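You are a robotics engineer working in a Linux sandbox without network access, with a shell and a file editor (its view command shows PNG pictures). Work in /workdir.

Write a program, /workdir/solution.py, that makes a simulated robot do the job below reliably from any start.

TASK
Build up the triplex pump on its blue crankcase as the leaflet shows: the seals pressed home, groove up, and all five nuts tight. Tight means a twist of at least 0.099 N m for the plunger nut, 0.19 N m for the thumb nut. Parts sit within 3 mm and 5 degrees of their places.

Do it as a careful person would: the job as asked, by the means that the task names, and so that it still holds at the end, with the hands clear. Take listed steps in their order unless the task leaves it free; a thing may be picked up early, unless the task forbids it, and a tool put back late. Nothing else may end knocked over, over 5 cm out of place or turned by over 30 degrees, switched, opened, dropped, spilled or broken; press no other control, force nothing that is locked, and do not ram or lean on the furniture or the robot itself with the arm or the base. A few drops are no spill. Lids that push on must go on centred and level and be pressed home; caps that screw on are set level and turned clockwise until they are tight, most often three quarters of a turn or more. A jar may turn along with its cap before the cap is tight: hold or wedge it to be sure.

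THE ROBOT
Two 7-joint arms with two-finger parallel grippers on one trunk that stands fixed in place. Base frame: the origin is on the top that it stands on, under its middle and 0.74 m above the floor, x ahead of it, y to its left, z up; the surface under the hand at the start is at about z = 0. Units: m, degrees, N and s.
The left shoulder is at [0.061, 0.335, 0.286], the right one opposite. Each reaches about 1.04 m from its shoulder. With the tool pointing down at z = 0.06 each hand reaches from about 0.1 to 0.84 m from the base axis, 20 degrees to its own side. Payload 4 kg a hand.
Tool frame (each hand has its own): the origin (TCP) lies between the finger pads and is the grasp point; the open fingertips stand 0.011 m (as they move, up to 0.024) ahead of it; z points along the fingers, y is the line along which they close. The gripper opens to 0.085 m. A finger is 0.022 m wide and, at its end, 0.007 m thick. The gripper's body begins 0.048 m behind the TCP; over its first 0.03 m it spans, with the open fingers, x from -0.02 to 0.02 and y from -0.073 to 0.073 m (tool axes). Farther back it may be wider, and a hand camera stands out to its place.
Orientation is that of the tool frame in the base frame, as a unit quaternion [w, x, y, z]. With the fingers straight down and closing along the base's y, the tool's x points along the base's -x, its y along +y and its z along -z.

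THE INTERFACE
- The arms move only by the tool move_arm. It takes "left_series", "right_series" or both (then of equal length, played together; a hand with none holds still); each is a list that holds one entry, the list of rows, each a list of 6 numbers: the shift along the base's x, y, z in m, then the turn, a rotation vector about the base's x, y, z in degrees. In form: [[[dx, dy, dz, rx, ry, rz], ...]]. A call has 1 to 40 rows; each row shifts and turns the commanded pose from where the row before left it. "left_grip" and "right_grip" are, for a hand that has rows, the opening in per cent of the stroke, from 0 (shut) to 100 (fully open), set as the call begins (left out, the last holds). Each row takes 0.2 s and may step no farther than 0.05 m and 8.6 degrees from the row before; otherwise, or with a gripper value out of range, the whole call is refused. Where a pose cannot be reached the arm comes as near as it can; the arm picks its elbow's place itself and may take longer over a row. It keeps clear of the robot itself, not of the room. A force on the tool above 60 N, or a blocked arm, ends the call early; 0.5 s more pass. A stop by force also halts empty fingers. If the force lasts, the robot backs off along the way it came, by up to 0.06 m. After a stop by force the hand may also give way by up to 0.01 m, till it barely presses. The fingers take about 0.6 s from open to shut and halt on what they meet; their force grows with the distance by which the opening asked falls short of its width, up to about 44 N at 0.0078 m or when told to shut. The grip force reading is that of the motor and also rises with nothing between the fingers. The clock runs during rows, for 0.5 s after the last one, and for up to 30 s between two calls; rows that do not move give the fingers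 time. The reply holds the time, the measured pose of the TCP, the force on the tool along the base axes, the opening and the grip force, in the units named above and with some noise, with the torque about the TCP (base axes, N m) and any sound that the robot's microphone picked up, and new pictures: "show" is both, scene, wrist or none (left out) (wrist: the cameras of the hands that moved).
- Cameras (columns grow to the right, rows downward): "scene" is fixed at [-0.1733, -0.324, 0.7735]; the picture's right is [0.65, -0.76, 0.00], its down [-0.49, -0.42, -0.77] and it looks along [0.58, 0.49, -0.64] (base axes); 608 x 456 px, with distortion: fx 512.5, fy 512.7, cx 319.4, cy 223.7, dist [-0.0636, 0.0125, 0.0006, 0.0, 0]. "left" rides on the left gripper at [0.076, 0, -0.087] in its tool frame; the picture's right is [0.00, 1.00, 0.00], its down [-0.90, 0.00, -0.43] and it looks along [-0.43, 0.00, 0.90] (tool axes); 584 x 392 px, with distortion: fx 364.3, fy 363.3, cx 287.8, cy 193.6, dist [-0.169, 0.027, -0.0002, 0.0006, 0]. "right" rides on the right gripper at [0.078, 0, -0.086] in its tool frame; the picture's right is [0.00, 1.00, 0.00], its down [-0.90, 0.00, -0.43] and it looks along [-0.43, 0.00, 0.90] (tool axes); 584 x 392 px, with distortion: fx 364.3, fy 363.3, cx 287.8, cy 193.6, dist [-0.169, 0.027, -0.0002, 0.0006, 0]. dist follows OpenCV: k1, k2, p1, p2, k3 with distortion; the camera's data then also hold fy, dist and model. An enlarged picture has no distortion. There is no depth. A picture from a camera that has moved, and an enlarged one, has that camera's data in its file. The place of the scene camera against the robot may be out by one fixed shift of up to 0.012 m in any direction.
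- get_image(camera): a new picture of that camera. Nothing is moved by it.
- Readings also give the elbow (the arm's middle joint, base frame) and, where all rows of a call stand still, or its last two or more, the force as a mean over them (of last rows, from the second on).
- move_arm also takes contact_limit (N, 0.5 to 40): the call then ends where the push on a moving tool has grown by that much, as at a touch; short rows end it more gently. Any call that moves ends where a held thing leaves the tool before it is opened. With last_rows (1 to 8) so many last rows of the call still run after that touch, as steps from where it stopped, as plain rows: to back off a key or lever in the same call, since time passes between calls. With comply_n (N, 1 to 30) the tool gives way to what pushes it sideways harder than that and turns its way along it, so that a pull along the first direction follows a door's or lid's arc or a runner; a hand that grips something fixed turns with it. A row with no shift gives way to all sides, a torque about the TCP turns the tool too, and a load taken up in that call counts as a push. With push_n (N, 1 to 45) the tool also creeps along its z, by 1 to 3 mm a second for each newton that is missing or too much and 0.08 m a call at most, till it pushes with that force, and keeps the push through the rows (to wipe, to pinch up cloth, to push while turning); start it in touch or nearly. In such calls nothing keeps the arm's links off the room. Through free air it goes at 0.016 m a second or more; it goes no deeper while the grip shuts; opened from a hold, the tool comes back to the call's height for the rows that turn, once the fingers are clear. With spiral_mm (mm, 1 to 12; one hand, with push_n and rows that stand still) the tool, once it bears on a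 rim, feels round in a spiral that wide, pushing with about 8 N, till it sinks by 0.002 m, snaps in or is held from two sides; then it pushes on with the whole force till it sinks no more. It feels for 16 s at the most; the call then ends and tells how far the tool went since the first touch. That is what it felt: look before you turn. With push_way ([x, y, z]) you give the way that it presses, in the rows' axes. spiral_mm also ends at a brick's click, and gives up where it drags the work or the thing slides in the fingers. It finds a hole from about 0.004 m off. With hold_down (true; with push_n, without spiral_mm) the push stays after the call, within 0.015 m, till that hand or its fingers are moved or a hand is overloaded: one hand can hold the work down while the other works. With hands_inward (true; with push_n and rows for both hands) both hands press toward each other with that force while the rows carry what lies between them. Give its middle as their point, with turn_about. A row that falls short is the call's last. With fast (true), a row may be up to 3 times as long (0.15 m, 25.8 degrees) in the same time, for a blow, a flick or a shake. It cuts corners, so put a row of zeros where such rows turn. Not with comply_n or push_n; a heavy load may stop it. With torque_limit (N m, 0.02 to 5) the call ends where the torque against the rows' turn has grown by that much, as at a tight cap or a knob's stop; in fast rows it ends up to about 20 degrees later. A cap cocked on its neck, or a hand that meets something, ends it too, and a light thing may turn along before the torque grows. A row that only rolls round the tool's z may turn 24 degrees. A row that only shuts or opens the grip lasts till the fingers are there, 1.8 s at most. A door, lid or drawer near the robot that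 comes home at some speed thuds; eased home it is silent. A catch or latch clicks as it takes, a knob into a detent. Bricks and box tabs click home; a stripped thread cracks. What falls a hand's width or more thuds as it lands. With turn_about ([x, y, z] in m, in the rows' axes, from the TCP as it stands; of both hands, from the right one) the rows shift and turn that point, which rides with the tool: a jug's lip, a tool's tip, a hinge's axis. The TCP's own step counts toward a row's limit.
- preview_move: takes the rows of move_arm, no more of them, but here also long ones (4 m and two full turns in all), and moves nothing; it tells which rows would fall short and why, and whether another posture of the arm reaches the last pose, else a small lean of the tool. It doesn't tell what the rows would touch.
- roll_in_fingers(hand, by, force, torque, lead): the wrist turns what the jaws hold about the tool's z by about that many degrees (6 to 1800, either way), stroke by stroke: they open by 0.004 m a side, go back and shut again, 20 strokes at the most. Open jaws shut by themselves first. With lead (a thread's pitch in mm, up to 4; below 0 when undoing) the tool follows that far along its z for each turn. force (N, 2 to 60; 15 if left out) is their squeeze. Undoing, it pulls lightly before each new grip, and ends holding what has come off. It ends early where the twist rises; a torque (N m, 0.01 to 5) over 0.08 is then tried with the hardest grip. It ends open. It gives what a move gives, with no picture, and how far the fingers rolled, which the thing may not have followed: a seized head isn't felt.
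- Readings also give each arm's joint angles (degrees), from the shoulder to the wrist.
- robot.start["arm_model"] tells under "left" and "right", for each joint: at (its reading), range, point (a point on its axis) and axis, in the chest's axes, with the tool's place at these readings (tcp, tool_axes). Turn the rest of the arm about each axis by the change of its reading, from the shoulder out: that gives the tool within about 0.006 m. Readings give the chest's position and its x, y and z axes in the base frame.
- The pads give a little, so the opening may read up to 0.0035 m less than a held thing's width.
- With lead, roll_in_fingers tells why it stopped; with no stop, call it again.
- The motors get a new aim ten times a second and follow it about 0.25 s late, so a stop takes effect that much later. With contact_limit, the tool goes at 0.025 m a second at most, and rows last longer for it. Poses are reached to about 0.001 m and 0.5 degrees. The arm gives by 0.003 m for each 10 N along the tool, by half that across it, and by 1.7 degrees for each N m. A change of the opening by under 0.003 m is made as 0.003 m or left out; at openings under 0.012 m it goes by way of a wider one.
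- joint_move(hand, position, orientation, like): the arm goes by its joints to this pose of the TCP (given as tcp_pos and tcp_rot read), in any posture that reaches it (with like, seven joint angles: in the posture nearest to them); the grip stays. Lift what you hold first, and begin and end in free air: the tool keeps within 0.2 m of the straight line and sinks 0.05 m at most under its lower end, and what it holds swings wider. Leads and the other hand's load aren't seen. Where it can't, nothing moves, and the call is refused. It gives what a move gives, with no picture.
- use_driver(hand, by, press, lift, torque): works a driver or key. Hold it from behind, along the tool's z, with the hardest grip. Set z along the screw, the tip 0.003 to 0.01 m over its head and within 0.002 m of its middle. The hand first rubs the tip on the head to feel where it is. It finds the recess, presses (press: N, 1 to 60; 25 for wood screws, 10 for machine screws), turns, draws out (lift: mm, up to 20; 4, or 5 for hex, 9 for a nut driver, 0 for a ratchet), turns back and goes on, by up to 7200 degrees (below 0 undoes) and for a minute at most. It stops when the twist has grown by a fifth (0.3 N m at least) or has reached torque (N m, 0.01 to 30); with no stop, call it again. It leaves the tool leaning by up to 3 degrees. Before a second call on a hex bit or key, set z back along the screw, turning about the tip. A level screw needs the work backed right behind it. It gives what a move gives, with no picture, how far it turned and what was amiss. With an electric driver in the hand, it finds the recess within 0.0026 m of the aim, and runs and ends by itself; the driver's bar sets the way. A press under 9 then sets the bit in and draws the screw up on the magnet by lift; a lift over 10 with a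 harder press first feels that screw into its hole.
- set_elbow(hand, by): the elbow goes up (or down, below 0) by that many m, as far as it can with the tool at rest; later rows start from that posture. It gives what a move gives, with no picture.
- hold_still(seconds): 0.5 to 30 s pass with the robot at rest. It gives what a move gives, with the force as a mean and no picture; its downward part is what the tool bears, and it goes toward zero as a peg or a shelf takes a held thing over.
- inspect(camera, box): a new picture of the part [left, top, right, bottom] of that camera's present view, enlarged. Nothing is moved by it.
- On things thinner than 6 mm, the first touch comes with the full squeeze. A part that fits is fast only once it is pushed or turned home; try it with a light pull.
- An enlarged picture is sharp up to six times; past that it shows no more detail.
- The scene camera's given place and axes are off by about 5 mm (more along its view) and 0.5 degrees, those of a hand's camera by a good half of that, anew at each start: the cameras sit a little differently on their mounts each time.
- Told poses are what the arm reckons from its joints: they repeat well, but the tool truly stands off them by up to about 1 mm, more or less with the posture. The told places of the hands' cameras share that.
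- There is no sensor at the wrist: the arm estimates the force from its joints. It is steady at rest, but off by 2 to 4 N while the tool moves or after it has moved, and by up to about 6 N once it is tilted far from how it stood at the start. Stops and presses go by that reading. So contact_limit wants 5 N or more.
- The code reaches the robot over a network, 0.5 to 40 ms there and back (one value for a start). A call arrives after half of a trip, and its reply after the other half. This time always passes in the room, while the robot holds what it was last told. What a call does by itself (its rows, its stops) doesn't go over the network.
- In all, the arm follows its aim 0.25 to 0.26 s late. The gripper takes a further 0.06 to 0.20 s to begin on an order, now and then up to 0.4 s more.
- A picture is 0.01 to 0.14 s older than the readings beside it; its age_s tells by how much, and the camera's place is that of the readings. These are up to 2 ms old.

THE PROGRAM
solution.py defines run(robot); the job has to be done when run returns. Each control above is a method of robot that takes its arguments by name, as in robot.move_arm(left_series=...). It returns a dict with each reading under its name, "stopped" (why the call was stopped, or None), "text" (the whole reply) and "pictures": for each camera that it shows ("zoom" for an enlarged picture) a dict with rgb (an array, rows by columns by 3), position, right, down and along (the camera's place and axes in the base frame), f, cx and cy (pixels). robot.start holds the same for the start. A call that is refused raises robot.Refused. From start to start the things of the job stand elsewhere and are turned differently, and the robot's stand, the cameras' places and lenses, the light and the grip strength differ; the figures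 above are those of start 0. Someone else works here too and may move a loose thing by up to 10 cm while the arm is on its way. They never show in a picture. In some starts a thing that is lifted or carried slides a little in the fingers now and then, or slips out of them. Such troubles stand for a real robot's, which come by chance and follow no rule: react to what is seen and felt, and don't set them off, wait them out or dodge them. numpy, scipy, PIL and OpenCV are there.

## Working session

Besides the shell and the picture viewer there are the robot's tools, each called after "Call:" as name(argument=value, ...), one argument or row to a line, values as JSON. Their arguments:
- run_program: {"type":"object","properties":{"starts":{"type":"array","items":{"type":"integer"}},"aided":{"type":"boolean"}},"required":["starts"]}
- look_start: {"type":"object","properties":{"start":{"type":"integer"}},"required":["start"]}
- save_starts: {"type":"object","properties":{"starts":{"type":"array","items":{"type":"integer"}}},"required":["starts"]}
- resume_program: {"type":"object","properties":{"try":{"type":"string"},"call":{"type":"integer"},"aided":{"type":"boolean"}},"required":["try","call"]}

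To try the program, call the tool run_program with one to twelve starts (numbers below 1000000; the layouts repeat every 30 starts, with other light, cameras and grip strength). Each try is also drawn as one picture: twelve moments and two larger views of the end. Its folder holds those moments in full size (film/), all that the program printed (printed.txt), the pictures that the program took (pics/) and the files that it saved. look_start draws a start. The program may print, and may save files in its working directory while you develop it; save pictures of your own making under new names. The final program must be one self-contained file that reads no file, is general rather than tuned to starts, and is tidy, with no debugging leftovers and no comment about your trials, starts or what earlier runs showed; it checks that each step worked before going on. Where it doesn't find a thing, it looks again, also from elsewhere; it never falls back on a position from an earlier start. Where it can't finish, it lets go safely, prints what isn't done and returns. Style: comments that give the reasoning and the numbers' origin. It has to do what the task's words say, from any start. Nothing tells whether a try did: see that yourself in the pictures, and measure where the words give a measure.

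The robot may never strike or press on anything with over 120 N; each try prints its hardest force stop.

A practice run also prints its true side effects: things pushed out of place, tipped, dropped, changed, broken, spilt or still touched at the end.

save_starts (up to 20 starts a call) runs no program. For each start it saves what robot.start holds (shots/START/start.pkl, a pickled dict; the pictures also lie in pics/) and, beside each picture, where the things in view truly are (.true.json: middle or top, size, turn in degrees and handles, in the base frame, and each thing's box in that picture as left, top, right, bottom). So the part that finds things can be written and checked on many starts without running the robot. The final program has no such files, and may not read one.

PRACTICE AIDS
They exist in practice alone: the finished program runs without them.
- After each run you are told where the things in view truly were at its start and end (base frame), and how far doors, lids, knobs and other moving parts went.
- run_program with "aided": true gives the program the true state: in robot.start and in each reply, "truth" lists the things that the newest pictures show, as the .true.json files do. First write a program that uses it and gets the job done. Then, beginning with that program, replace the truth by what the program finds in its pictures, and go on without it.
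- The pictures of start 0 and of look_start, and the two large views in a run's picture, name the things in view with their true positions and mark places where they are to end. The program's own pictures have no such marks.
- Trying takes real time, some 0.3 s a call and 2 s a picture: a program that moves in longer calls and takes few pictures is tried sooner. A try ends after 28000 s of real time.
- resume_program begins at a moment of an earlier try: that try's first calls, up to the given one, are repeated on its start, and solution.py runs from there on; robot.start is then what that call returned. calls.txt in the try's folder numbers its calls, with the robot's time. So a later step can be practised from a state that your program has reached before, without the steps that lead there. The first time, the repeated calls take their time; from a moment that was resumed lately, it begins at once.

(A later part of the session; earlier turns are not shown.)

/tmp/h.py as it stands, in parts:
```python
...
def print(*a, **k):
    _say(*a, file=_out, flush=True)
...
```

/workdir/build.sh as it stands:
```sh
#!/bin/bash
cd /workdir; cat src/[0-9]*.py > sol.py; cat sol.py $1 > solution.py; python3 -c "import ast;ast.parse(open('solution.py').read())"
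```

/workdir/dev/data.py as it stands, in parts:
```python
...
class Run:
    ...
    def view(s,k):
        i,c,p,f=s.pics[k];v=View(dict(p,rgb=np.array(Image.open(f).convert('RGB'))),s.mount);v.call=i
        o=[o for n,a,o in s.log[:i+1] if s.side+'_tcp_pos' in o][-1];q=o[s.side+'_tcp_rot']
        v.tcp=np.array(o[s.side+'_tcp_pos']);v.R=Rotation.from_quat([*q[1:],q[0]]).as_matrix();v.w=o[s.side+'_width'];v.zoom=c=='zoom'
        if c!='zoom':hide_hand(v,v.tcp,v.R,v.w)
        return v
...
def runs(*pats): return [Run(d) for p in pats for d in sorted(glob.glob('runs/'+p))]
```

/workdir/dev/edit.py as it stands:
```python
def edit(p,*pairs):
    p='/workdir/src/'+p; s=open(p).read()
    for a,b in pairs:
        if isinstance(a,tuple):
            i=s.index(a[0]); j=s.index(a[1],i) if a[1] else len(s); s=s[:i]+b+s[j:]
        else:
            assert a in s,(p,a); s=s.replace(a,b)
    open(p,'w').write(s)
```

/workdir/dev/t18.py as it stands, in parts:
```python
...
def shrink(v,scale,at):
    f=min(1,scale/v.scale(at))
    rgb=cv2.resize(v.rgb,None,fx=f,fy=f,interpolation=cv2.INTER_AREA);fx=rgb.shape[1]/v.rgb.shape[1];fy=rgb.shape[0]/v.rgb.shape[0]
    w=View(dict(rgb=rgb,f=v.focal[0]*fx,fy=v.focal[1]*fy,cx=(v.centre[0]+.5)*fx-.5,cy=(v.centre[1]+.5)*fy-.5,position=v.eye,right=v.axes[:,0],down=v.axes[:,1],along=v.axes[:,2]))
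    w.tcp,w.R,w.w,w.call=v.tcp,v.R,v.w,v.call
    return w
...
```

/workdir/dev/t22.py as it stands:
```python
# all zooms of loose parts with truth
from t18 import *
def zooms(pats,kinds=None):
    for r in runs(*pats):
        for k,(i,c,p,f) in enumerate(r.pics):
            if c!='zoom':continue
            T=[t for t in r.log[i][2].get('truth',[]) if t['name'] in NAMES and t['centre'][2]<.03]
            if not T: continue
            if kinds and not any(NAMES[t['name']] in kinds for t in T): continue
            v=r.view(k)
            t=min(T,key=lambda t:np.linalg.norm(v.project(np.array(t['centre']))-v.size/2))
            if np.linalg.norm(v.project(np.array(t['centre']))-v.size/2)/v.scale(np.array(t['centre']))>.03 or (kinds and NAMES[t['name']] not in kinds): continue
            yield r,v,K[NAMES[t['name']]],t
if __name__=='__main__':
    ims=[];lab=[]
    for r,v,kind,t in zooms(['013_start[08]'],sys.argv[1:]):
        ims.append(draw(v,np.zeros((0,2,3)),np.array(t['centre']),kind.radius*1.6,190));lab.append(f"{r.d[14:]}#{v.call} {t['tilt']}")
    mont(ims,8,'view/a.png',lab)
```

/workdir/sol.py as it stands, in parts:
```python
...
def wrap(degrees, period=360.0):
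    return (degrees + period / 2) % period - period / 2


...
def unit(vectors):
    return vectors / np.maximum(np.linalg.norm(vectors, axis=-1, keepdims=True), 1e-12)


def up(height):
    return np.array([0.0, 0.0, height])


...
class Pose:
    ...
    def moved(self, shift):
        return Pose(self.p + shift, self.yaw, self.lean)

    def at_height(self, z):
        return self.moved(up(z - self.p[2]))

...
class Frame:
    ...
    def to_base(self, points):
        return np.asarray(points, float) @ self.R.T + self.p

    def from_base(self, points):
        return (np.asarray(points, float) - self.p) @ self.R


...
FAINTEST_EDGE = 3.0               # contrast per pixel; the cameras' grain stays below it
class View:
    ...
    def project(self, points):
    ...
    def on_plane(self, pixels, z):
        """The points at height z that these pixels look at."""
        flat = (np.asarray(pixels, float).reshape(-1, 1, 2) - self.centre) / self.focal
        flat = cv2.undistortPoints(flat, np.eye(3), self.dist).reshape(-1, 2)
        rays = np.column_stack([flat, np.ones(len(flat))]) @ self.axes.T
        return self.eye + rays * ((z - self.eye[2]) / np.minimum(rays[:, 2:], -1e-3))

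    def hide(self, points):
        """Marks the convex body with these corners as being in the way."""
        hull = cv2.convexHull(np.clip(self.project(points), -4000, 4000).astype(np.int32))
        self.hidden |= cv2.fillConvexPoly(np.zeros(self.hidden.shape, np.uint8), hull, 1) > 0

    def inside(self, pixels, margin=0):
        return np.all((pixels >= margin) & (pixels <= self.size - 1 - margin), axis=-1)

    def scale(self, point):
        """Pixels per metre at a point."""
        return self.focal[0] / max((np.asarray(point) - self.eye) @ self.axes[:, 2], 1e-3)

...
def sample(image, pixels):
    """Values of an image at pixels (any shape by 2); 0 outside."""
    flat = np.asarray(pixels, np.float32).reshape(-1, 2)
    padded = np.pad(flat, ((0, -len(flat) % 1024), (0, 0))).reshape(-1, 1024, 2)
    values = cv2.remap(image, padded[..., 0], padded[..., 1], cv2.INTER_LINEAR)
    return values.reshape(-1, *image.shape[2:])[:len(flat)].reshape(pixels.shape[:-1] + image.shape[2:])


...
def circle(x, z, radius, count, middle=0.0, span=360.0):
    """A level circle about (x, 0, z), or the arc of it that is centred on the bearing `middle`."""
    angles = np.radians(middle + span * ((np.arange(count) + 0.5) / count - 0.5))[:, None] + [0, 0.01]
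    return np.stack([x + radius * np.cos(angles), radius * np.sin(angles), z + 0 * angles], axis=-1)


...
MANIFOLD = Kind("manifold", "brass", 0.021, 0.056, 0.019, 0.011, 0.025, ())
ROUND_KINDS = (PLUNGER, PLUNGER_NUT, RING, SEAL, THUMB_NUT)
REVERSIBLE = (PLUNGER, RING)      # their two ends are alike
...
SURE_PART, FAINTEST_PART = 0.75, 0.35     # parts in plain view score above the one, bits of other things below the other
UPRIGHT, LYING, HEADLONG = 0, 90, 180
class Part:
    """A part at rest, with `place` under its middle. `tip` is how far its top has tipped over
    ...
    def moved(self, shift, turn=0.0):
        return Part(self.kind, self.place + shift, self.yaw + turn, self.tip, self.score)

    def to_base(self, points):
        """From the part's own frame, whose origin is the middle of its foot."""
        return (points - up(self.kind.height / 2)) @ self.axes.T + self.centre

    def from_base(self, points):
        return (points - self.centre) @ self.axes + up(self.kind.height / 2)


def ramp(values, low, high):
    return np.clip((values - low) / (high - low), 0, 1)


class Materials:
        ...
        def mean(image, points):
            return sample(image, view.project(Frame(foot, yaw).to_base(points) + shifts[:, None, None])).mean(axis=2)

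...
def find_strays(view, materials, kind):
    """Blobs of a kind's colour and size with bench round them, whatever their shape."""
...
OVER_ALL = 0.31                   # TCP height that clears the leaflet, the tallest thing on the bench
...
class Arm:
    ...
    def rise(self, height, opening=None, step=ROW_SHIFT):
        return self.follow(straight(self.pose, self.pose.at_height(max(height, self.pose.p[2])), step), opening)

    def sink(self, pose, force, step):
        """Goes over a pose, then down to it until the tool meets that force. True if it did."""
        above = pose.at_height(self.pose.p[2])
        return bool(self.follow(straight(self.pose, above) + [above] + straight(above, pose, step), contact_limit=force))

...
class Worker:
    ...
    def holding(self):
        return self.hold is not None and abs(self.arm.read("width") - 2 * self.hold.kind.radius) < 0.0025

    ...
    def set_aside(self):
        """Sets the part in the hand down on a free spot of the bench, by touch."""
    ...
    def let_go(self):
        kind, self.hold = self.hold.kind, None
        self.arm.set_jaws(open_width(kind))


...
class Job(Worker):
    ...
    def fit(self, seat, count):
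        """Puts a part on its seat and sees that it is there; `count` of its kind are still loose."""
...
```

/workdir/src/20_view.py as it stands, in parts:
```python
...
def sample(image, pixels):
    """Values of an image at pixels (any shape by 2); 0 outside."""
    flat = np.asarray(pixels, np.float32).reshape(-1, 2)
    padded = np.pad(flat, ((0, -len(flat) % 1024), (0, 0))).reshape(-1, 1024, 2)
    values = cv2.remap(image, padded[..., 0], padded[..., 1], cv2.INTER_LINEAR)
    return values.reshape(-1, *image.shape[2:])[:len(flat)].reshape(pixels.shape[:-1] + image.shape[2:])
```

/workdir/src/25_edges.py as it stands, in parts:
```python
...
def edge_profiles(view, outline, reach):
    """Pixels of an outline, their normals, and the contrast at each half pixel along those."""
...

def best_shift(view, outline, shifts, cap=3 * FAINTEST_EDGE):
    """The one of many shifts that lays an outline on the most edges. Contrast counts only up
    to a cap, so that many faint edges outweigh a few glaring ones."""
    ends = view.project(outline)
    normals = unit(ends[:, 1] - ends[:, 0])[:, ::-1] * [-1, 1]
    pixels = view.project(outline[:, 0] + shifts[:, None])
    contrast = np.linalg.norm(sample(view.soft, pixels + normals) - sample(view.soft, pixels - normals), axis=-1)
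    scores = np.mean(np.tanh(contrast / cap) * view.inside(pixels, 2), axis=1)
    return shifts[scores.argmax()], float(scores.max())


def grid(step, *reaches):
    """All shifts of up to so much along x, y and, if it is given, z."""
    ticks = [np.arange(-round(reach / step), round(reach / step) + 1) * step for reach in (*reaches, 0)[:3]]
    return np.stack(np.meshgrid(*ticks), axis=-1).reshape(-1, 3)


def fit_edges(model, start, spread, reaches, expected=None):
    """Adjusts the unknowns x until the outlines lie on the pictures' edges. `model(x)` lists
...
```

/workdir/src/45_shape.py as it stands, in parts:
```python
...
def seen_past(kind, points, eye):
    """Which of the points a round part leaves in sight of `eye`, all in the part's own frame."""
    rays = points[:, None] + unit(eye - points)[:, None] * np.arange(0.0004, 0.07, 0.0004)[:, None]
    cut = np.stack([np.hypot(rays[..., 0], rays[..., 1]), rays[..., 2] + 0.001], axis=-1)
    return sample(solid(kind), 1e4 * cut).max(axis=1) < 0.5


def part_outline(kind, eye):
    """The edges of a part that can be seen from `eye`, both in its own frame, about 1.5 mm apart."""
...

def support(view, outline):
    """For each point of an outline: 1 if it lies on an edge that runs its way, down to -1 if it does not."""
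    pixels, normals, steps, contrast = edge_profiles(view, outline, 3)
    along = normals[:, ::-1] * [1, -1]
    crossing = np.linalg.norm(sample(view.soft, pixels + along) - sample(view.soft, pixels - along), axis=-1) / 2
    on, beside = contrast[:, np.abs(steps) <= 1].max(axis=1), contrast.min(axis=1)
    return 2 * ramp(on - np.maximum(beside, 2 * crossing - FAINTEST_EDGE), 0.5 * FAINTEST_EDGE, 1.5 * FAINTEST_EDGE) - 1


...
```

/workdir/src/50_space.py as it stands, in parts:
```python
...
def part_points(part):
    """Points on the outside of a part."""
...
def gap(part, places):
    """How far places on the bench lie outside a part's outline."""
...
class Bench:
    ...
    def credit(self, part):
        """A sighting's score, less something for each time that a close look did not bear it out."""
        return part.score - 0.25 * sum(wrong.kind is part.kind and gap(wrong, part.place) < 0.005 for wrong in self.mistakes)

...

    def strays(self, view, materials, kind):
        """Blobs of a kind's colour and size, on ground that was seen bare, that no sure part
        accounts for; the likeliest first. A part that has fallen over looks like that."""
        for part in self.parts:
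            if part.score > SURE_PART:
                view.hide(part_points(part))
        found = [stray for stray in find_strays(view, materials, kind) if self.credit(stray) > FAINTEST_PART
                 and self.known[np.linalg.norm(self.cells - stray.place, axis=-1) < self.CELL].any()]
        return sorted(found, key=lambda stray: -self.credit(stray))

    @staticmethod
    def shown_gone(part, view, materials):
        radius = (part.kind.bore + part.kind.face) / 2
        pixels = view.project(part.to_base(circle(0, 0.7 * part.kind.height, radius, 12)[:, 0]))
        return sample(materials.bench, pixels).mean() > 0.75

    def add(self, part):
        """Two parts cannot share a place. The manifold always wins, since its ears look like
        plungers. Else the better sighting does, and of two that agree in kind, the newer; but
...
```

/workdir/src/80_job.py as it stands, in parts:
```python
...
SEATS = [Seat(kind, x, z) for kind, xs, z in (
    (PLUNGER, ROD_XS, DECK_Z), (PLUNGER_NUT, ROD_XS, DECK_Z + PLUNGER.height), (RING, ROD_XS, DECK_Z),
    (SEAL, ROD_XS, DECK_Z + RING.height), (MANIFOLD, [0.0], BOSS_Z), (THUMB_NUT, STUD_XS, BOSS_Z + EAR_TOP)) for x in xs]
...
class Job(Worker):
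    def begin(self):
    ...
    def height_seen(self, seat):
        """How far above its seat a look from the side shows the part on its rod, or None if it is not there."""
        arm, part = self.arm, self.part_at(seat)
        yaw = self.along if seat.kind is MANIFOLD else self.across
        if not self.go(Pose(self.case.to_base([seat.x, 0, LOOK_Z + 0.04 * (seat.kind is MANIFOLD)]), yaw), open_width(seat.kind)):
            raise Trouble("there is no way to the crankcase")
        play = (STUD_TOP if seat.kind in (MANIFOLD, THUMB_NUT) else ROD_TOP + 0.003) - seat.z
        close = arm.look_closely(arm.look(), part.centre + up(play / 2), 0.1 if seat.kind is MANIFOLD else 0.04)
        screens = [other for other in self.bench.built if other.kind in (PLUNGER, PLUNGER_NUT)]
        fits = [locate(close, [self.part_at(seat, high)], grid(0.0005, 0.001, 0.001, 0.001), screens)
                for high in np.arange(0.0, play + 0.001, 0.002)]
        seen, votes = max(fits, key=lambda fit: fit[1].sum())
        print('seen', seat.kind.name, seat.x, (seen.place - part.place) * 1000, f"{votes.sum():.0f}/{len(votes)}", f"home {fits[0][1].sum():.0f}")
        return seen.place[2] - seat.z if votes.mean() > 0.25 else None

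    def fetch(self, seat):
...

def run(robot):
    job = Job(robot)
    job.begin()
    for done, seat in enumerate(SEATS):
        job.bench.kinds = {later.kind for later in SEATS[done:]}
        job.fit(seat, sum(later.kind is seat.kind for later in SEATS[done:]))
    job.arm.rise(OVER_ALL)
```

View /workdir/view/a.png

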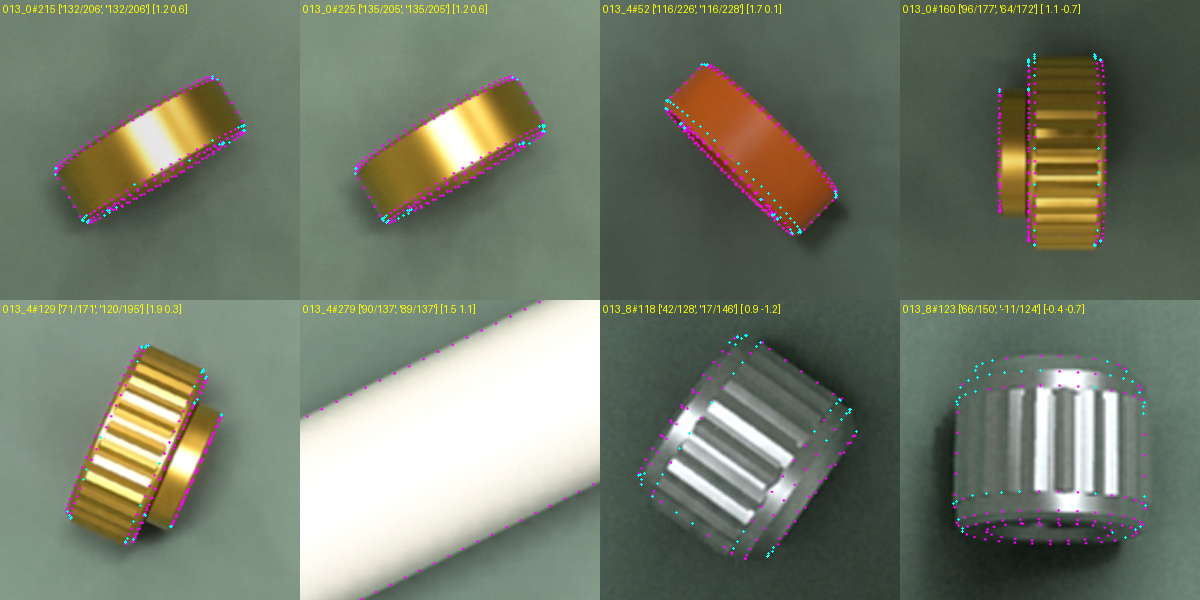

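```bash
cd /workdir && python3 - <<'EOF'
import sys;sys.path[:0]=['dev']
from edit import edit
edit('25_edges.py',
(("def best_shift(","def grid("),'''def best_shift(view, outline, shifts, cap=3 * FAINTEST_EDGE, reach=1.0):
    """The one of many shifts that lays an outline within `reach` pixels of the most edges.
    Contrast counts only up to a cap, so that many faint edges outweigh a few glaring ones."""
    ends = view.project(outline)
    normals = reach * unit(ends[:, 1] - ends[:, 0])[:, ::-1] * [-1, 1]
    pixels = view.project(outline[:, 0] + shifts[:, None])
    contrast = np.linalg.norm(sample(view.soft, pixels + normals) - sample(view.soft, pixels - normals), axis=-1)
    scores = np.mean(np.tanh(contrast / (cap * reach)) * view.inside(pixels, 2), axis=1)
    return shifts[scores.argmax()], float(scores.max())


'''))
edit('45_shape.py',
(("def support(",None),'''# `votes` counts the points of the outline that lie on an edge, less those that do not, and
# `share` is that over their number: from -1 to 1.
Fit = namedtuple("Fit", "votes share part")


def support(view, outline):
    """Votes and share of an outline. An edge has to run the outline's way, and points count
    for less where foreshortening crowds them."""
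    pixels, normals, steps, contrast = edge_profiles(view, outline, 3)
    along = normals[:, ::-1] * [1, -1]
    crossing = np.linalg.norm(sample(view.soft, pixels + along) - sample(view.soft, pixels - along), axis=-1)
    on, beside = contrast[:, np.abs(steps) <= 1].max(axis=1), contrast.min(axis=1)
    votes = 2 * ramp(on - np.maximum(beside, crossing - FAINTEST_EDGE), 0.5 * FAINTEST_EDGE, 1.5 * FAINTEST_EDGE) - 1
    weights = np.linalg.norm(np.cross(unit(outline[:, 1] - outline[:, 0]), unit(view.eye - outline[:, 0])), axis=1)
    return float(votes @ weights), float(votes @ weights / weights.sum())


def locate(view, guesses, shifts, screens=()):
    """The best fit to an enlarged picture from some guesses at a part, which may be off by any
    of the shifts and partly behind the parts `screens`."""
    def outline_of(part):
        outline = part_outline(part.kind, part.from_base(view.eye))
        for screen in screens:
            points = screen.from_base(part.to_base(outline[:, 0]))
            outline = outline[seen_past(screen.kind, points, screen.from_base(view.eye))]
        return outline

    def laid(part, shifts, reach):
        shift, score = best_shift(view, part.to_base(outline_of(part))[::2], shifts, reach=reach)
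        return score, part.moved(shift)

    def fitted(part, reaches):
        outline = outline_of(part)
        x, _ = fit_edges(lambda x: [(view, part.moved(x[:3], x[3]).to_base(outline))],
                         np.zeros(4), [0.002, 0.002, 0.0003, 5.0], reaches)
        return part.moved(x[:3], x[3])

    fits = []
    for _, part in sorted((laid(guess, shifts, 2.0) for guess in guesses), key=lambda pair: -pair[0])[:3]:
        part = fitted(laid(fitted(part, (5, 3)), grid(0.00025, 0.002, 0.002), 1.0)[1], (3, 2, 1.5))
        fits.append(Fit(*support(view, part.to_base(outline_of(part))), part))
    return max(fits, key=lambda fit: fit.votes)


def identify(view, guess):
    """The part that an enlarged picture shows near a guess, whichever way up it is; or None. The
    way up that accounts for the most edges wins: a seal's groove, a thumb nut's collar and a
    plunger nut's hole each add some."""
    kind, place = guess.kind, guess.place * [1, 1, 0]
    ways = [[Part(kind, place, guess.yaw)]]
    if kind is not MANIFOLD:
        ways.append([Part(kind, place, guess.yaw + turn, LYING) for turn in range(0, 180, 9)])
    if kind is not MANIFOLD and kind not in REVERSIBLE:
        ways.append([Part(kind, place, 0.0, HEADLONG)])
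        ways.append([Part(kind, place, guess.yaw + turn, LYING) for turn in range(180, 360, 9)])
    fits = [locate(view, guesses, grid(0.00075, 0.012, 0.012)) for guesses in ways]
    print('identify', kind.name, *[f"{p.tip}/{wrap(p.yaw):.0f}:{v:.0f}/{v / s if s else 999:.0f}" for v, s, p in fits])
    best = max(fits, key=lambda fit: fit.votes)
    return best.part.moved(up(-best.part.place[2])) if best.share > 0.25 else None
'''))
EOF
./build.sh; time python3 dev/t27.py '013_*,012_*'
```

```text
('brass ring', 0) 25 of 25 least share 0.89 least lead 220
('brass ring', 90) 9 of 9 least share 0.43 least lead 203
    True 013_8#265 s5 y140.0 0/0:-147/249 90/45:56/130 [2.3 0.9]
    True 013_8#268 s4 y140.0 0/0:-178/250 90/44:57/130 [1.5 1.2]
('manifold', 0) 2 of 3 least share -0.62 least lead -98
    False 013_4#234 s70 y-49.0 0/-50:-98/159 
('plunger', 0) 23 of 23 least share 0.68 least lead 103
('plunger', 90) 8 of 8 least share 0.61 least lead 141
('plunger nut', 0) 17 of 17 least share 0.34 least lead 14
    True 013_4#104 s49 y173.0 0/0:34/101 90/117:-15/146 180/-0:9/137 90/-55:1/113 [0.6 0.6]
    True 012_1#102 s26 y-75.0 0/0:56/114 90/53:-2/89 180/-0:5/154 90/-129:-17/116 [-0.8 -0.8]
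('plunger nut', 90) 2 of 3 least share 0.27 least lead 5
    True 013_8#115 s6 y-111.0 0/-0:37/105 90/160:43/80 180/0:37/154 90/-21:54/91 [1.3 1.1]
    False 013_8#123 s9 y-111.0 0/-0:38/112 90/54:6/91 180/0:43/161 90/-18:36/98 [-0.2  0.8]
('plunger nut', 180) 6 of 6 least share 0.48 least lead 42
    True 013_8#152 s48 y-97.0 0/-0:24/101 90/128:3/144 180/-1:66/137 90/-60:14/113 [-0.4 -1. ]
('seal', 0) 24 of 24 least share 0.85 least lead 5
    True 013_0#73 s5 y49.0 0/0:239/281 90/-1:-29/144 180/1:234/234 90/-56:-31/145 [1.9 0.4]
('seal', 90) 9 of 9 least share 0.72 least lead 0
    True 013_0#48 s4 y119.0 0/-0:-228/281 90/29:127/145 180/-0:-193/233 90/-152:127/145 [1.8 0.4]
    True 013_0#51 s5 y119.0 0/-0:-233/282 90/29:132/145 180/0:-179/234 90/-152:123/144 [ 1.7 -0. ]
    True 013_4#49 s4 y0.0 0/-0:-229/281 90/90:111/148 180/0:-191/234 90/-90:112/145 [0.9 0.1]
    True 013_4#52 s5 y0.0 0/-0:-226/282 90/90:107/148 180/0:-189/233 90/-90:104/145 [1.7 0.2]
    True 013_8#50 s5 y-162.0 0/-0:-222/281 90/108:117/146 180/0:-176/234 90/-72:123/145 [ 0.8 -1. ]
('thumb nut', 0) 13 of 13 least share 0.77 least lead 54
('thumb nut', 90) 8 of 8 least share 0.66 least lead 16
('thumb nut', 180) 8 of 8 least share 0.71 least lead 3
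    True 013_4#163 s48 y-67.0 0/-0:124/156 90/133:-4/155 180/-1:127/179 90/-82:-24/205 [ 1.3 -0.5]
real	1m44.222s
user	1m33.933s
sys	0m12.086s
```

```bash
cd /workdir && python3 - <<'EOF'
import sys;sys.path[:0]=['dev']
from edit import edit
edit('45_shape.py',
('''# `votes` counts''','''def blemishes(view, part):
    """How many points of a round part's flat faces lie on edges, where there should be none."""
    corners = np.array(part.kind.section).reshape(-1, 2) / 1000
    rings = [circle(0, z, radius, int(4000 * radius) + 1)[:, 0] for (r, z), (next_r, next_z) in zip(corners, corners[1:])
             if z == next_z for radius in np.arange(min(r, next_r) + 0.0007, max(r, next_r) - 0.0006, 0.0005)]
    if not rings:
        return 0.0
    points, eye = np.vstack(rings), part.from_base(view.eye)
    pixels = view.project(part.to_base(points[seen_past(part.kind, points, eye)]))
    slopes = np.stack([sample(view.soft, pixels + step) - sample(view.soft, pixels - step) for step in np.eye(2) / 2])
    return float(ramp(np.linalg.norm(slopes, axis=(0, 2)), FAINTEST_EDGE, 2 * FAINTEST_EDGE).sum() * abs(unit(eye)[2]))


# `votes` counts'''),
('''        fits.append(Fit(*support(view, part.to_base(outline_of(part))), part))
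''','''        votes, share = support(view, part.to_base(outline_of(part)))
        fits.append(Fit(votes, share, part))
'''),
('''    print('identify', kind.name, *[f"{p.tip}/{wrap(p.yaw):.0f}:{v:.0f}/{v / s if s else 999:.0f}" for v, s, p in fits])
    best = max(fits, key=lambda fit: fit.votes)
''','''    print('identify', kind.name, *[f"{p.tip}/{wrap(p.yaw):.0f}:{v - blemishes(view, p):.0f}/{v / s if s else 999:.0f}~{blemishes(view, p):.0f}" for v, s, p in fits])
    best = max(fits, key=lambda fit: fit.votes - blemishes(view, fit.part))
'''))
edit('20_view.py',
('''    values = cv2.remap(''','''    if not len(flat):
        return np.zeros(pixels.shape[:-1] + image.shape[2:])
    values = cv2.remap('''))
EOF
./build.sh; time python3 dev/t27.py '013_*,012_*' seal 'plunger nut' 'thumb nut'
```

```text
('plunger nut', 0) 17 of 17 least share 0.33 least lead 24
    True 013_0#93 s47 y-132.0 0/0:50/103~3 90/114:-3/112~33 180/-0:23/138~10 90/-65:14/144~15 [ 1.9 -0.5]
    True 013_4#104 s49 y173.0 0/0:33/101~4 90/124:-17/145~7 180/-0:2/137~8 90/-55:-28/113~28 [0.5 0.6]
    True 013_8#100 s48 y-137.0 0/0:47/101~3 90/163:-9/113~39 180/-0:19/137~6 90/-16:-4/146~16 [ 1.1 -0.9]
    True 012_1#102 s26 y-75.0 0/0:53/114~4 90/50:-25/90~17 180/-0:-4/154~17 90/-129:-15/116~5 [-0.9 -0.8]
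('plunger nut', 90) 3 of 3 least share 0.32 least lead 13
    True 013_8#118 s5 y-111.0 0/-0:-72/105~97 90/64:18/92~3 180/-0:-52/154~83 90/-21:31/79~12 [ 0.9 -1.2]
    True 013_8#123 s9 y-111.0 0/-0:-58/112~93 90/71:16/78~1 180/0:-28/161~67 90/-18:31/98~6 [0.1 0.7]
('plunger nut', 180) 6 of 6 least share 0.49 least lead 69
    True 013_8#152 s48 y-97.0 0/-0:-18/101~43 90/117:-2/146~9 180/-1:67/137~3 90/-41:-8/109~27 [-0.1 -0.9]
('seal', 0) 24 of 24 least share 0.85 least lead 88
('seal', 90) 9 of 9 least share 0.74 least lead 5
    True 013_0#48 s4 y119.0 0/-0:-228/281~0 90/29:124/145~3 180/-0:-217/233~25 90/-152:119/145~8 [2.2 0.5]
    True 013_4#49 s4 y0.0 0/0:-240/283~0 90/90:100/148~10 180/0:-214/234~22 90/-90:109/145~3 [0.9 0.1]
    True 013_8#50 s5 y-162.0 0/0:-222/281~0 90/108:113/146~3 180/-0:-196/234~20 90/-72:120/145~4 [ 0.8 -1. ]
('thumb nut', 0) 13 of 13 least share 0.65 least lead 49
('thumb nut', 90) 6 of 8 least share 0.33 least lead 11
    True 013_0#157 s5 y-120.0 0/-0:-299/164~247 90/150:25/95~8 180/0:-249/219~194 90/-30:36/91~24 [ 1.7 -0.6]
    False 013_8#196 s5 y-30.0 0/0:-345/165~268 90/59:27/102~48 180/0:-303/219~256 90/-120:38/114~2 [2.9 3.3]
    False 013_8#199 s4 y-30.0 0/0:-317/164~252 90/60:22/105~53 180/0:-282/220~225 90/-120:39/114~6 [2.2 3.5]
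('thumb nut', 180) 8 of 8 least share 0.42 least lead 126
    True 013_4#163 s48 y-67.0 0/-0:-40/155~159 90/88:-180/154~181 180/-1:86/179~42 90/-83:-128/205~104 [ 1.3 -0.5]
    True 013_8#227 s5 y-82.0 0/-1:-35/165~194 90/169:-22/100~4 180/-1:105/220~110 90/178:-30/94~6 [ 2.4 -0.7]
    True 012_0#328 s30 y23.0 0/-1:-112/159~217 90/51:-129/137~141 180/-0:90/215~89 90/-134:-111/151~84 [0.5 0. ]
    True 012_0#341 s25 y24.0 0/-1:-92/158~207 90/44:-127/130~141 180/-0:106/214~89 90/-114:-74/142~61 [0.5 0.1]
real	1m24.076s
user	1m14.086s
sys	0m9.831s
```

```bash
cd /workdir && python3 - <<'EOF'
import sys;sys.path[:0]=['dev']
from edit import edit
edit('45_shape.py',
('''    return float(ramp(np.linalg.norm(slopes, axis=(0, 2)), FAINTEST_EDGE, 2 * FAINTEST_EDGE).sum() * abs(unit(eye)[2]))
''','''    facing = ramp(abs(unit(eye)[2]), 0.3, 1.0)    # seen edge on, a face is all rim
    return float(facing * ramp(np.linalg.norm(slopes, axis=(0, 2)), FAINTEST_EDGE, 2 * FAINTEST_EDGE).sum())
'''))
EOF
./build.sh; python3 dev/t27.py '013_*,012_*' seal 'plunger nut' 'thumb nut' | grep -v True
cat > dev/t29.py <<'EOF'
# false accepts: wrong kind, and close-ups of other things
from t22 import *
import io,contextlib,sol
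def best(v,g):
    out=[];loc=sol.locate
    sol.locate=lambda *a:(out.append(loc(*a)),out[-1])[1]
    with contextlib.redirect_stdout(io.StringIO()): sol.identify(v,g)
    sol.locate=loc
    f=max(out,key=lambda f:f.votes-blemishes(v,f.part));return f"{g.kind.name[-7:]}/{f.part.tip}:{f.share:.2f}"
seen={}
for r,v,kind,t in zooms(['013_start[048]']):
    c=np.array(t['centre'])*[1,1,0];key=(kind.name,t['tilt']//45)
    if np.linalg.norm(np.array(t['centre'])-v.tcp)<.04 or seen.get(key,0)>=2 or kind is MANIFOLD:continue
    seen[key]=seen.get(key,0)+1;v=shrink(v,4900,c)
    print(kind.name,t['tilt'],*[best(v,Part(k,c)) for k in ROUND_KINDS if k is not kind])
for r in runs('013_start[048]'):
    for k,(i,c,p,f) in enumerate(r.pics):
        if c!='zoom':continue
        v=r.view(k);g=v.on_plane([v.size/2],.008)[0]*[1,1,0]
        if not any(t['name'] in NAMES and np.linalg.norm(v.project(np.array(t['centre']))-v.size/2)<150 for t in r.log[i][2].get('truth',[])):
            print(r.d[14:],i,*[best(v,Part(k,g)) for k in ROUND_KINDS])
EOF
python3 dev/t29.py
```

```text
('plunger nut', 0) 17 of 17 least share 0.34 least lead 23
('plunger nut', 90) 3 of 3 least share 0.39 least lead 14
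('plunger nut', 180) 6 of 6 least share 0.49 least lead 67
('seal', 0) 24 of 24 least share 0.85 least lead 73
('seal', 90) 9 of 9 least share 0.76 least lead 0
('thumb nut', 0) 13 of 13 least share 0.66 least lead 49
('thumb nut', 90) 8 of 8 least share 0.66 least lead 16
('thumb nut', 180) 8 of 8 least share 0.45 least lead 105
seal 0 plunger/0:-0.56 ger nut/180:0.07 ss ring/0:0.51 umb nut/180:0.53
seal 90 plunger/90:-0.19 ger nut/90:0.20 ss ring/90:0.52 umb nut/90:0.74
seal 90 plunger/90:-0.20 ger nut/90:0.37 ss ring/90:0.62 umb nut/90:0.73
seal 0 plunger/0:0.42 ger nut/0:0.21 ss ring/90:-0.44 umb nut/90:-0.19
plunger nut 0 plunger/90:-0.26 ss ring/90:-0.41 seal/90:-0.35 umb nut/90:-0.32
plunger nut 180 plunger/90:-0.62 ss ring/90:-0.56 seal/90:-0.40 umb nut/90:-0.42
plunger nut 180 plunger/90:-0.46 ss ring/90:-0.53 seal/90:-0.39 umb nut/90:-0.40
thumb nut 0 plunger/90:-0.33 ger nut/90:0.12 ss ring/0:-0.17 seal/0:0.12
thumb nut 90 plunger/90:-0.35 ger nut/90:0.37 ss ring/90:0.58 seal/90:0.35
thumb nut 90 plunger/90:-0.17 ger nut/90:0.53 ss ring/90:0.55 seal/90:0.32
thumb nut 0 plunger/90:-0.39 ger nut/90:-0.28 ss ring/90:-0.61 seal/90:-0.30
brass ring 0 plunger/90:-0.32 ger nut/180:0.00 seal/0:0.47 umb nut/180:0.22
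brass ring 90 plunger/90:-0.15 ger nut/90:0.45 seal/90:0.57 umb nut/90:0.63
brass ring 90 plunger/90:-0.10 ger nut/90:0.44 seal/90:0.58 umb nut/90:0.64
brass ring 0 plunger/90:-0.27 ger nut/0:0.25 seal/0:0.22 umb nut/90:-0.05
plunger 0 ger nut/90:-0.10 ss ring/90:0.17 seal/90:0.22 umb nut/90:-0.07
plunger 90 ger nut/90:0.56 ss ring/90:0.81 seal/90:0.83 umb nut/90:0.76
plunger nut 0 plunger/90:-0.59 ss ring/90:-0.61 seal/90:-0.37 umb nut/90:-0.48
thumb nut 180 plunger/90:-0.19 ger nut/90:-0.05 ss ring/0:0.12 seal/0:0.34
thumb nut 180 plunger/90:-0.25 ger nut/90:-0.05 ss ring/90:-0.45 seal/0:0.18
plunger 0 ger nut/90:0.01 ss ring/90:0.27 seal/90:0.27 umb nut/90:0.03
plunger 90 ger nut/90:0.05 ss ring/90:0.19 seal/90:0.24 umb nut/90:-0.00
plunger nut 90 plunger/90:-0.44 ss ring/90:-0.38 seal/90:-0.15 umb nut/90:-0.32
plunger nut 90 plunger/90:-0.39 ss ring/90:-0.42 seal/90:-0.28 umb nut/90:-0.29
0 107 plunger/90:-0.22 ger nut/90:0.10 ss ring/90:0.25 seal/90:0.42 umb nut/90:0.14
0 111 plunger/90:-0.30 ger nut/90:0.24 ss ring/90:0.11 seal/90:0.36 umb nut/90:0.07
0 135 plunger/90:-0.32 ger nut/90:0.18 ss ring/90:0.33 seal/90:0.34 umb nut/90:0.20
0 139 plunger/90:-0.22 ger nut/90:0.17 ss ring/90:0.34 seal/90:0.66 umb nut/90:0.29
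0 143 plunger/90:-0.11 ger nut/90:0.39 ss ring/90:0.31 seal/90:0.35 umb nut/90:0.13
0 219 plunger/90:-0.33 ger nut/90:0.30 ss ring/90:0.40 seal/90:0.71 umb nut/90:0.29
4 114 plunger/90:-0.77 ger nut/90:-0.90 ss ring/90:-0.76 seal/90:-0.80 umb nut/90:-0.68
8 137 plunger/90:-0.42 ger nut/90:-0.42 ss ring/90:-0.44 seal/90:-0.46 umb nut/90:-0.52
8 175 plunger/90:-0.23 ger nut/90:0.03 ss ring/90:0.32 seal/90:0.48 umb nut/90:0.33
8 179 plunger/90:-0.23 ger nut/90:0.11 ss ring/90:0.35 seal/90:0.61 umb nut/90:0.34
8 248 plunger/90:-0.35 ger nut/90:0.41 ss ring/90:0.27 seal/90:0.74 umb nut/90:0.28
8 338 plunger/0:0.93 ger nut/0:0.31 ss ring/90:-0.20 seal/90:-0.07 umb nut/90:-0.22
```

```bash
cd /workdir && python3 - <<'EOF'
import sys;sys.path[:0]=['dev']
from edit import edit
edit('45_shape.py',
('''An edge has to run the outline's way, and points count
    for less where foreshortening crowds them."""''','''An edge has to run the outline's way, and points that
    crowd onto one stretch of it share their vote."""'''),
('''    weights = np.linalg.norm(np.cross(unit(outline[:, 1] - outline[:, 0]), unit(view.eye - outline[:, 0])), axis=1)
''','''    apart = pixels[:, None] - pixels
    weights = 1 / np.exp(-np.sum(apart * normals, axis=-1) ** 2 / 4
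                         - np.sum(apart ** 2, axis=-1) / (0.001 * view.scale(outline[0, 0])) ** 2).sum(axis=1)
'''))
EOF
./build.sh; python3 dev/t27.py '013_*,012_*' | grep -v True & python3 dev/t29.py > /tmp/o.txt; wait; python3 - <<'EOF'
import re
for l in open('/tmp/o.txt'):
    b=[m for m in re.findall(r'(\S+ ?\S+/\d+):(-?[\d.]+)',l) if float(m[1])>.25]
    if b: print(l[:14],b)
EOF
```

```text
('brass ring', 0) 25 of 25 least share 0.83 least lead 179
('brass ring', 90) 9 of 9 least share 0.36 least lead 192
('manifold', 0) 2 of 3 least share -0.55 least lead -95
    False 013_4#234 s70 y-49.0 0/-50:-95/173~0 
('plunger', 0) 23 of 23 least share 0.59 least lead 91
('plunger', 90) 8 of 8 least share 0.57 least lead 136
('plunger nut', 0) 17 of 17 least share 0.24 least lead 26
('plunger nut', 90) 2 of 3 least share 0.23 least lead 3
    False 013_8#123 s9 y-111.0 0/-0:-73/70~95 90/54:1/67~0 180/0:-52/105~68 90/-18:18/78~0 
('plunger nut', 180) 6 of 6 least share 0.45 least lead 56
('seal', 0) 24 of 24 least share 0.83 least lead 73
('seal', 90) 9 of 9 least share 0.6 least lead 1
('thumb nut', 0) 13 of 13 least share 0.58 least lead 27
('thumb nut', 90) 8 of 8 least share 0.54 least lead 14
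('thumb nut', 180) 8 of 8 least share 0.27 least lead 70
seal 0 plunger [('ss ring/0', '0.58'), ('umb nut/180', '0.50')]
seal 90 plunge [('ss ring/90', '0.43'), ('umb nut/90', '0.65')]
seal 90 plunge [('ss ring/90', '0.52'), ('umb nut/90', '0.64')]
seal 0 plunger [('0 plunger/0', '0.35')]
thumb nut 90 p [('ger nut/90', '0.31'), ('ss ring/90', '0.46')]
thumb nut 90 p [('ger nut/90', '0.38'), ('ss ring/90', '0.42')]
brass ring 0 p [('seal/0', '0.44')]
brass ring 90  [('ger nut/90', '0.26'), ('seal/90', '0.36'), ('umb nut/90', '0.53')]
brass ring 90  [('ger nut/90', '0.26'), ('seal/90', '0.37'), ('umb nut/90', '0.56')]
brass ring 0 p [('seal/0', '0.26')]
plunger 90 ger [('ger nut/90', '0.42'), ('ss ring/90', '0.74'), ('seal/90', '0.75'), ('umb nut/90', '0.67')]
thumb nut 180  [('seal/0', '0.30')]
0 111 plunger/ [('seal/90', '0.34')]
0 135 plunger/ [('seal/90', '0.34')]
0 139 plunger/ [('seal/90', '0.52')]
0 143 plunger/ [('seal/90', '0.26')]
0 219 plunger/ [('ss ring/90', '0.41'), ('seal/90', '0.62'), ('umb nut/90', '0.35')]
8 175 plunger/ [('seal/90', '0.38')]
8 179 plunger/ [('seal/90', '0.46')]
8 248 plunger/ [('ss ring/90', '0.30'), ('seal/90', '0.65'), ('umb nut/90', '0.32')]
8 338 plunger/ [('338 plunger/0', '0.93')]
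```

```bash
cd /workdir && python3 - <<'EOF'
import sys;sys.path[:0]=['dev']
from edit import edit
edit('45_shape.py',
('''An edge has to run the outline's way, and points that
    crowd onto one stretch of it share their vote."""''','''An edge has to run the outline's way, and points count
    for less where foreshortening crowds them."""'''),
(("    apart = pixels[:, None]","    return float(votes @ weights)"),
'''    weights = np.linalg.norm(np.cross(unit(outline[:, 1] - outline[:, 0]), unit(view.eye - outline[:, 0])), axis=1)
'''),
("best.share > 0.25","best.share > 0.2"))
edit('50_space.py',
("self.known[np.linalg.norm(self.cells - stray.place, axis=-1) < self.CELL].any()]",
 "self.known[gap(stray, self.cells) < self.CELL / 2].sum() > 0.7 * np.sum(gap(stray, self.cells) < self.CELL / 2)]"),
(("    def strays(","    @staticmethod"),'''    def strays(self, view, materials, kind):
        """Blobs of a kind's colour and size that no sure part accounts for, the likeliest first:
        a part that has fallen over looks like that. Other people's things do too, but the bench
        under those has never been seen bare."""
        def on_bare_ground(stray):
            under = gap(stray, self.cells) < self.CELL / 2
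            return self.known[under].sum() > 0.7 * under.sum()

        for part in self.parts:
            if part.score > SURE_PART:
                view.hide(part_points(part))
        found = [stray for stray in find_strays(view, materials, kind) if self.credit(stray) > FAINTEST_PART and on_bare_ground(stray)]
        return sorted(found, key=lambda stray: -self.credit(stray))

'''))
edit('80_job.py',
('''        seen, votes = max(fits, key=lambda fit: fit[1].sum())
        print('seen', seat.kind.name, seat.x, (seen.place - part.place) * 1000, f"{votes.sum():.0f}/{len(votes)}", f"home {fits[0][1].sum():.0f}")
        return seen.place[2] - seat.z if votes.mean() > 0.25 else None
''','''        best = max(fits, key=lambda fit: fit.votes)
        print('seen', seat.kind.name, seat.x, (best.part.place - part.place) * 1000, f"{best.votes:.0f} {best.share:.2f}", f"home {fits[0].votes:.0f}")
        return best.part.place[2] - seat.z if best.share > 0.2 else None
'''))
edit('45_shape.py',
("grid(0.00025, 0.002, 0.002), 1.0)","shifts / 6, 1.0)"))
EOF
./build.sh;  python3 dev/t27.py '013_*' | grep -v True; ./build.sh dev/harness.py
```

```text
('brass ring', 0) 7 of 7 least share 0.87 least lead 270
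('brass ring', 90) 9 of 9 least share 0.42 least lead 247
('manifold', 0) 0 of 1 least share -0.62 least lead -99
    False 013_4#234 s70 y-49.0 0/-50:-99/159~0 
('plunger', 0) 5 of 5 least share 0.71 least lead 105
('plunger', 90) 8 of 8 least share 0.62 least lead 168
('plunger nut', 0) 4 of 4 least share 0.33 least lead 20
('plunger nut', 90) 3 of 3 least share 0.38 least lead 20
('plunger nut', 180) 6 of 6 least share 0.49 least lead 75
('seal', 0) 16 of 16 least share 0.85 least lead 73
('seal', 90) 9 of 9 least share 0.72 least lead 0
('thumb nut', 0) 9 of 9 least share 0.65 least lead 44
('thumb nut', 90) 8 of 8 least share 0.66 least lead 19
('thumb nut', 180) 6 of 6 least share 0.48 least lead 105
```

```bash
cd /workdir && python3 - <<'EOF'
import sys;sys.path[:0]=['dev']
from edit import edit
edit('80_job.py',
(("\n\ndef run(robot):",None),'''
    def finish(self):
        """Leaves the hand empty and clear. With no free spot for a part, it is lowered till it rests."""
        with suppress(Trouble):
            if self.holding():
                self.set_aside()
        with suppress(Trouble):
            if self.holding():
                self.arm.sink(self.arm.pose.at_height(0.0), 6, 0.003)
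                self.let_go()
        self.arm.rise(OVER_ALL)


def run(robot):
    job, to_do = Job(robot), list(SEATS)
    try:
        job.begin()
        while to_do:
            job.bench.kinds = {seat.kind for seat in to_do}
            job.fit(to_do[0], sum(seat.kind is to_do[0].kind for seat in to_do))
            del to_do[0]
        print("The pump is built.")
    except (Trouble, robot.Refused) as trouble:
        print(f"Stopped: {trouble}. Not fitted: {', '.join(seat.kind.name for seat in to_do)}.")
    job.finish()
'''))
EOF
./build.sh dev/harness.py
```

```text
(no output)
```

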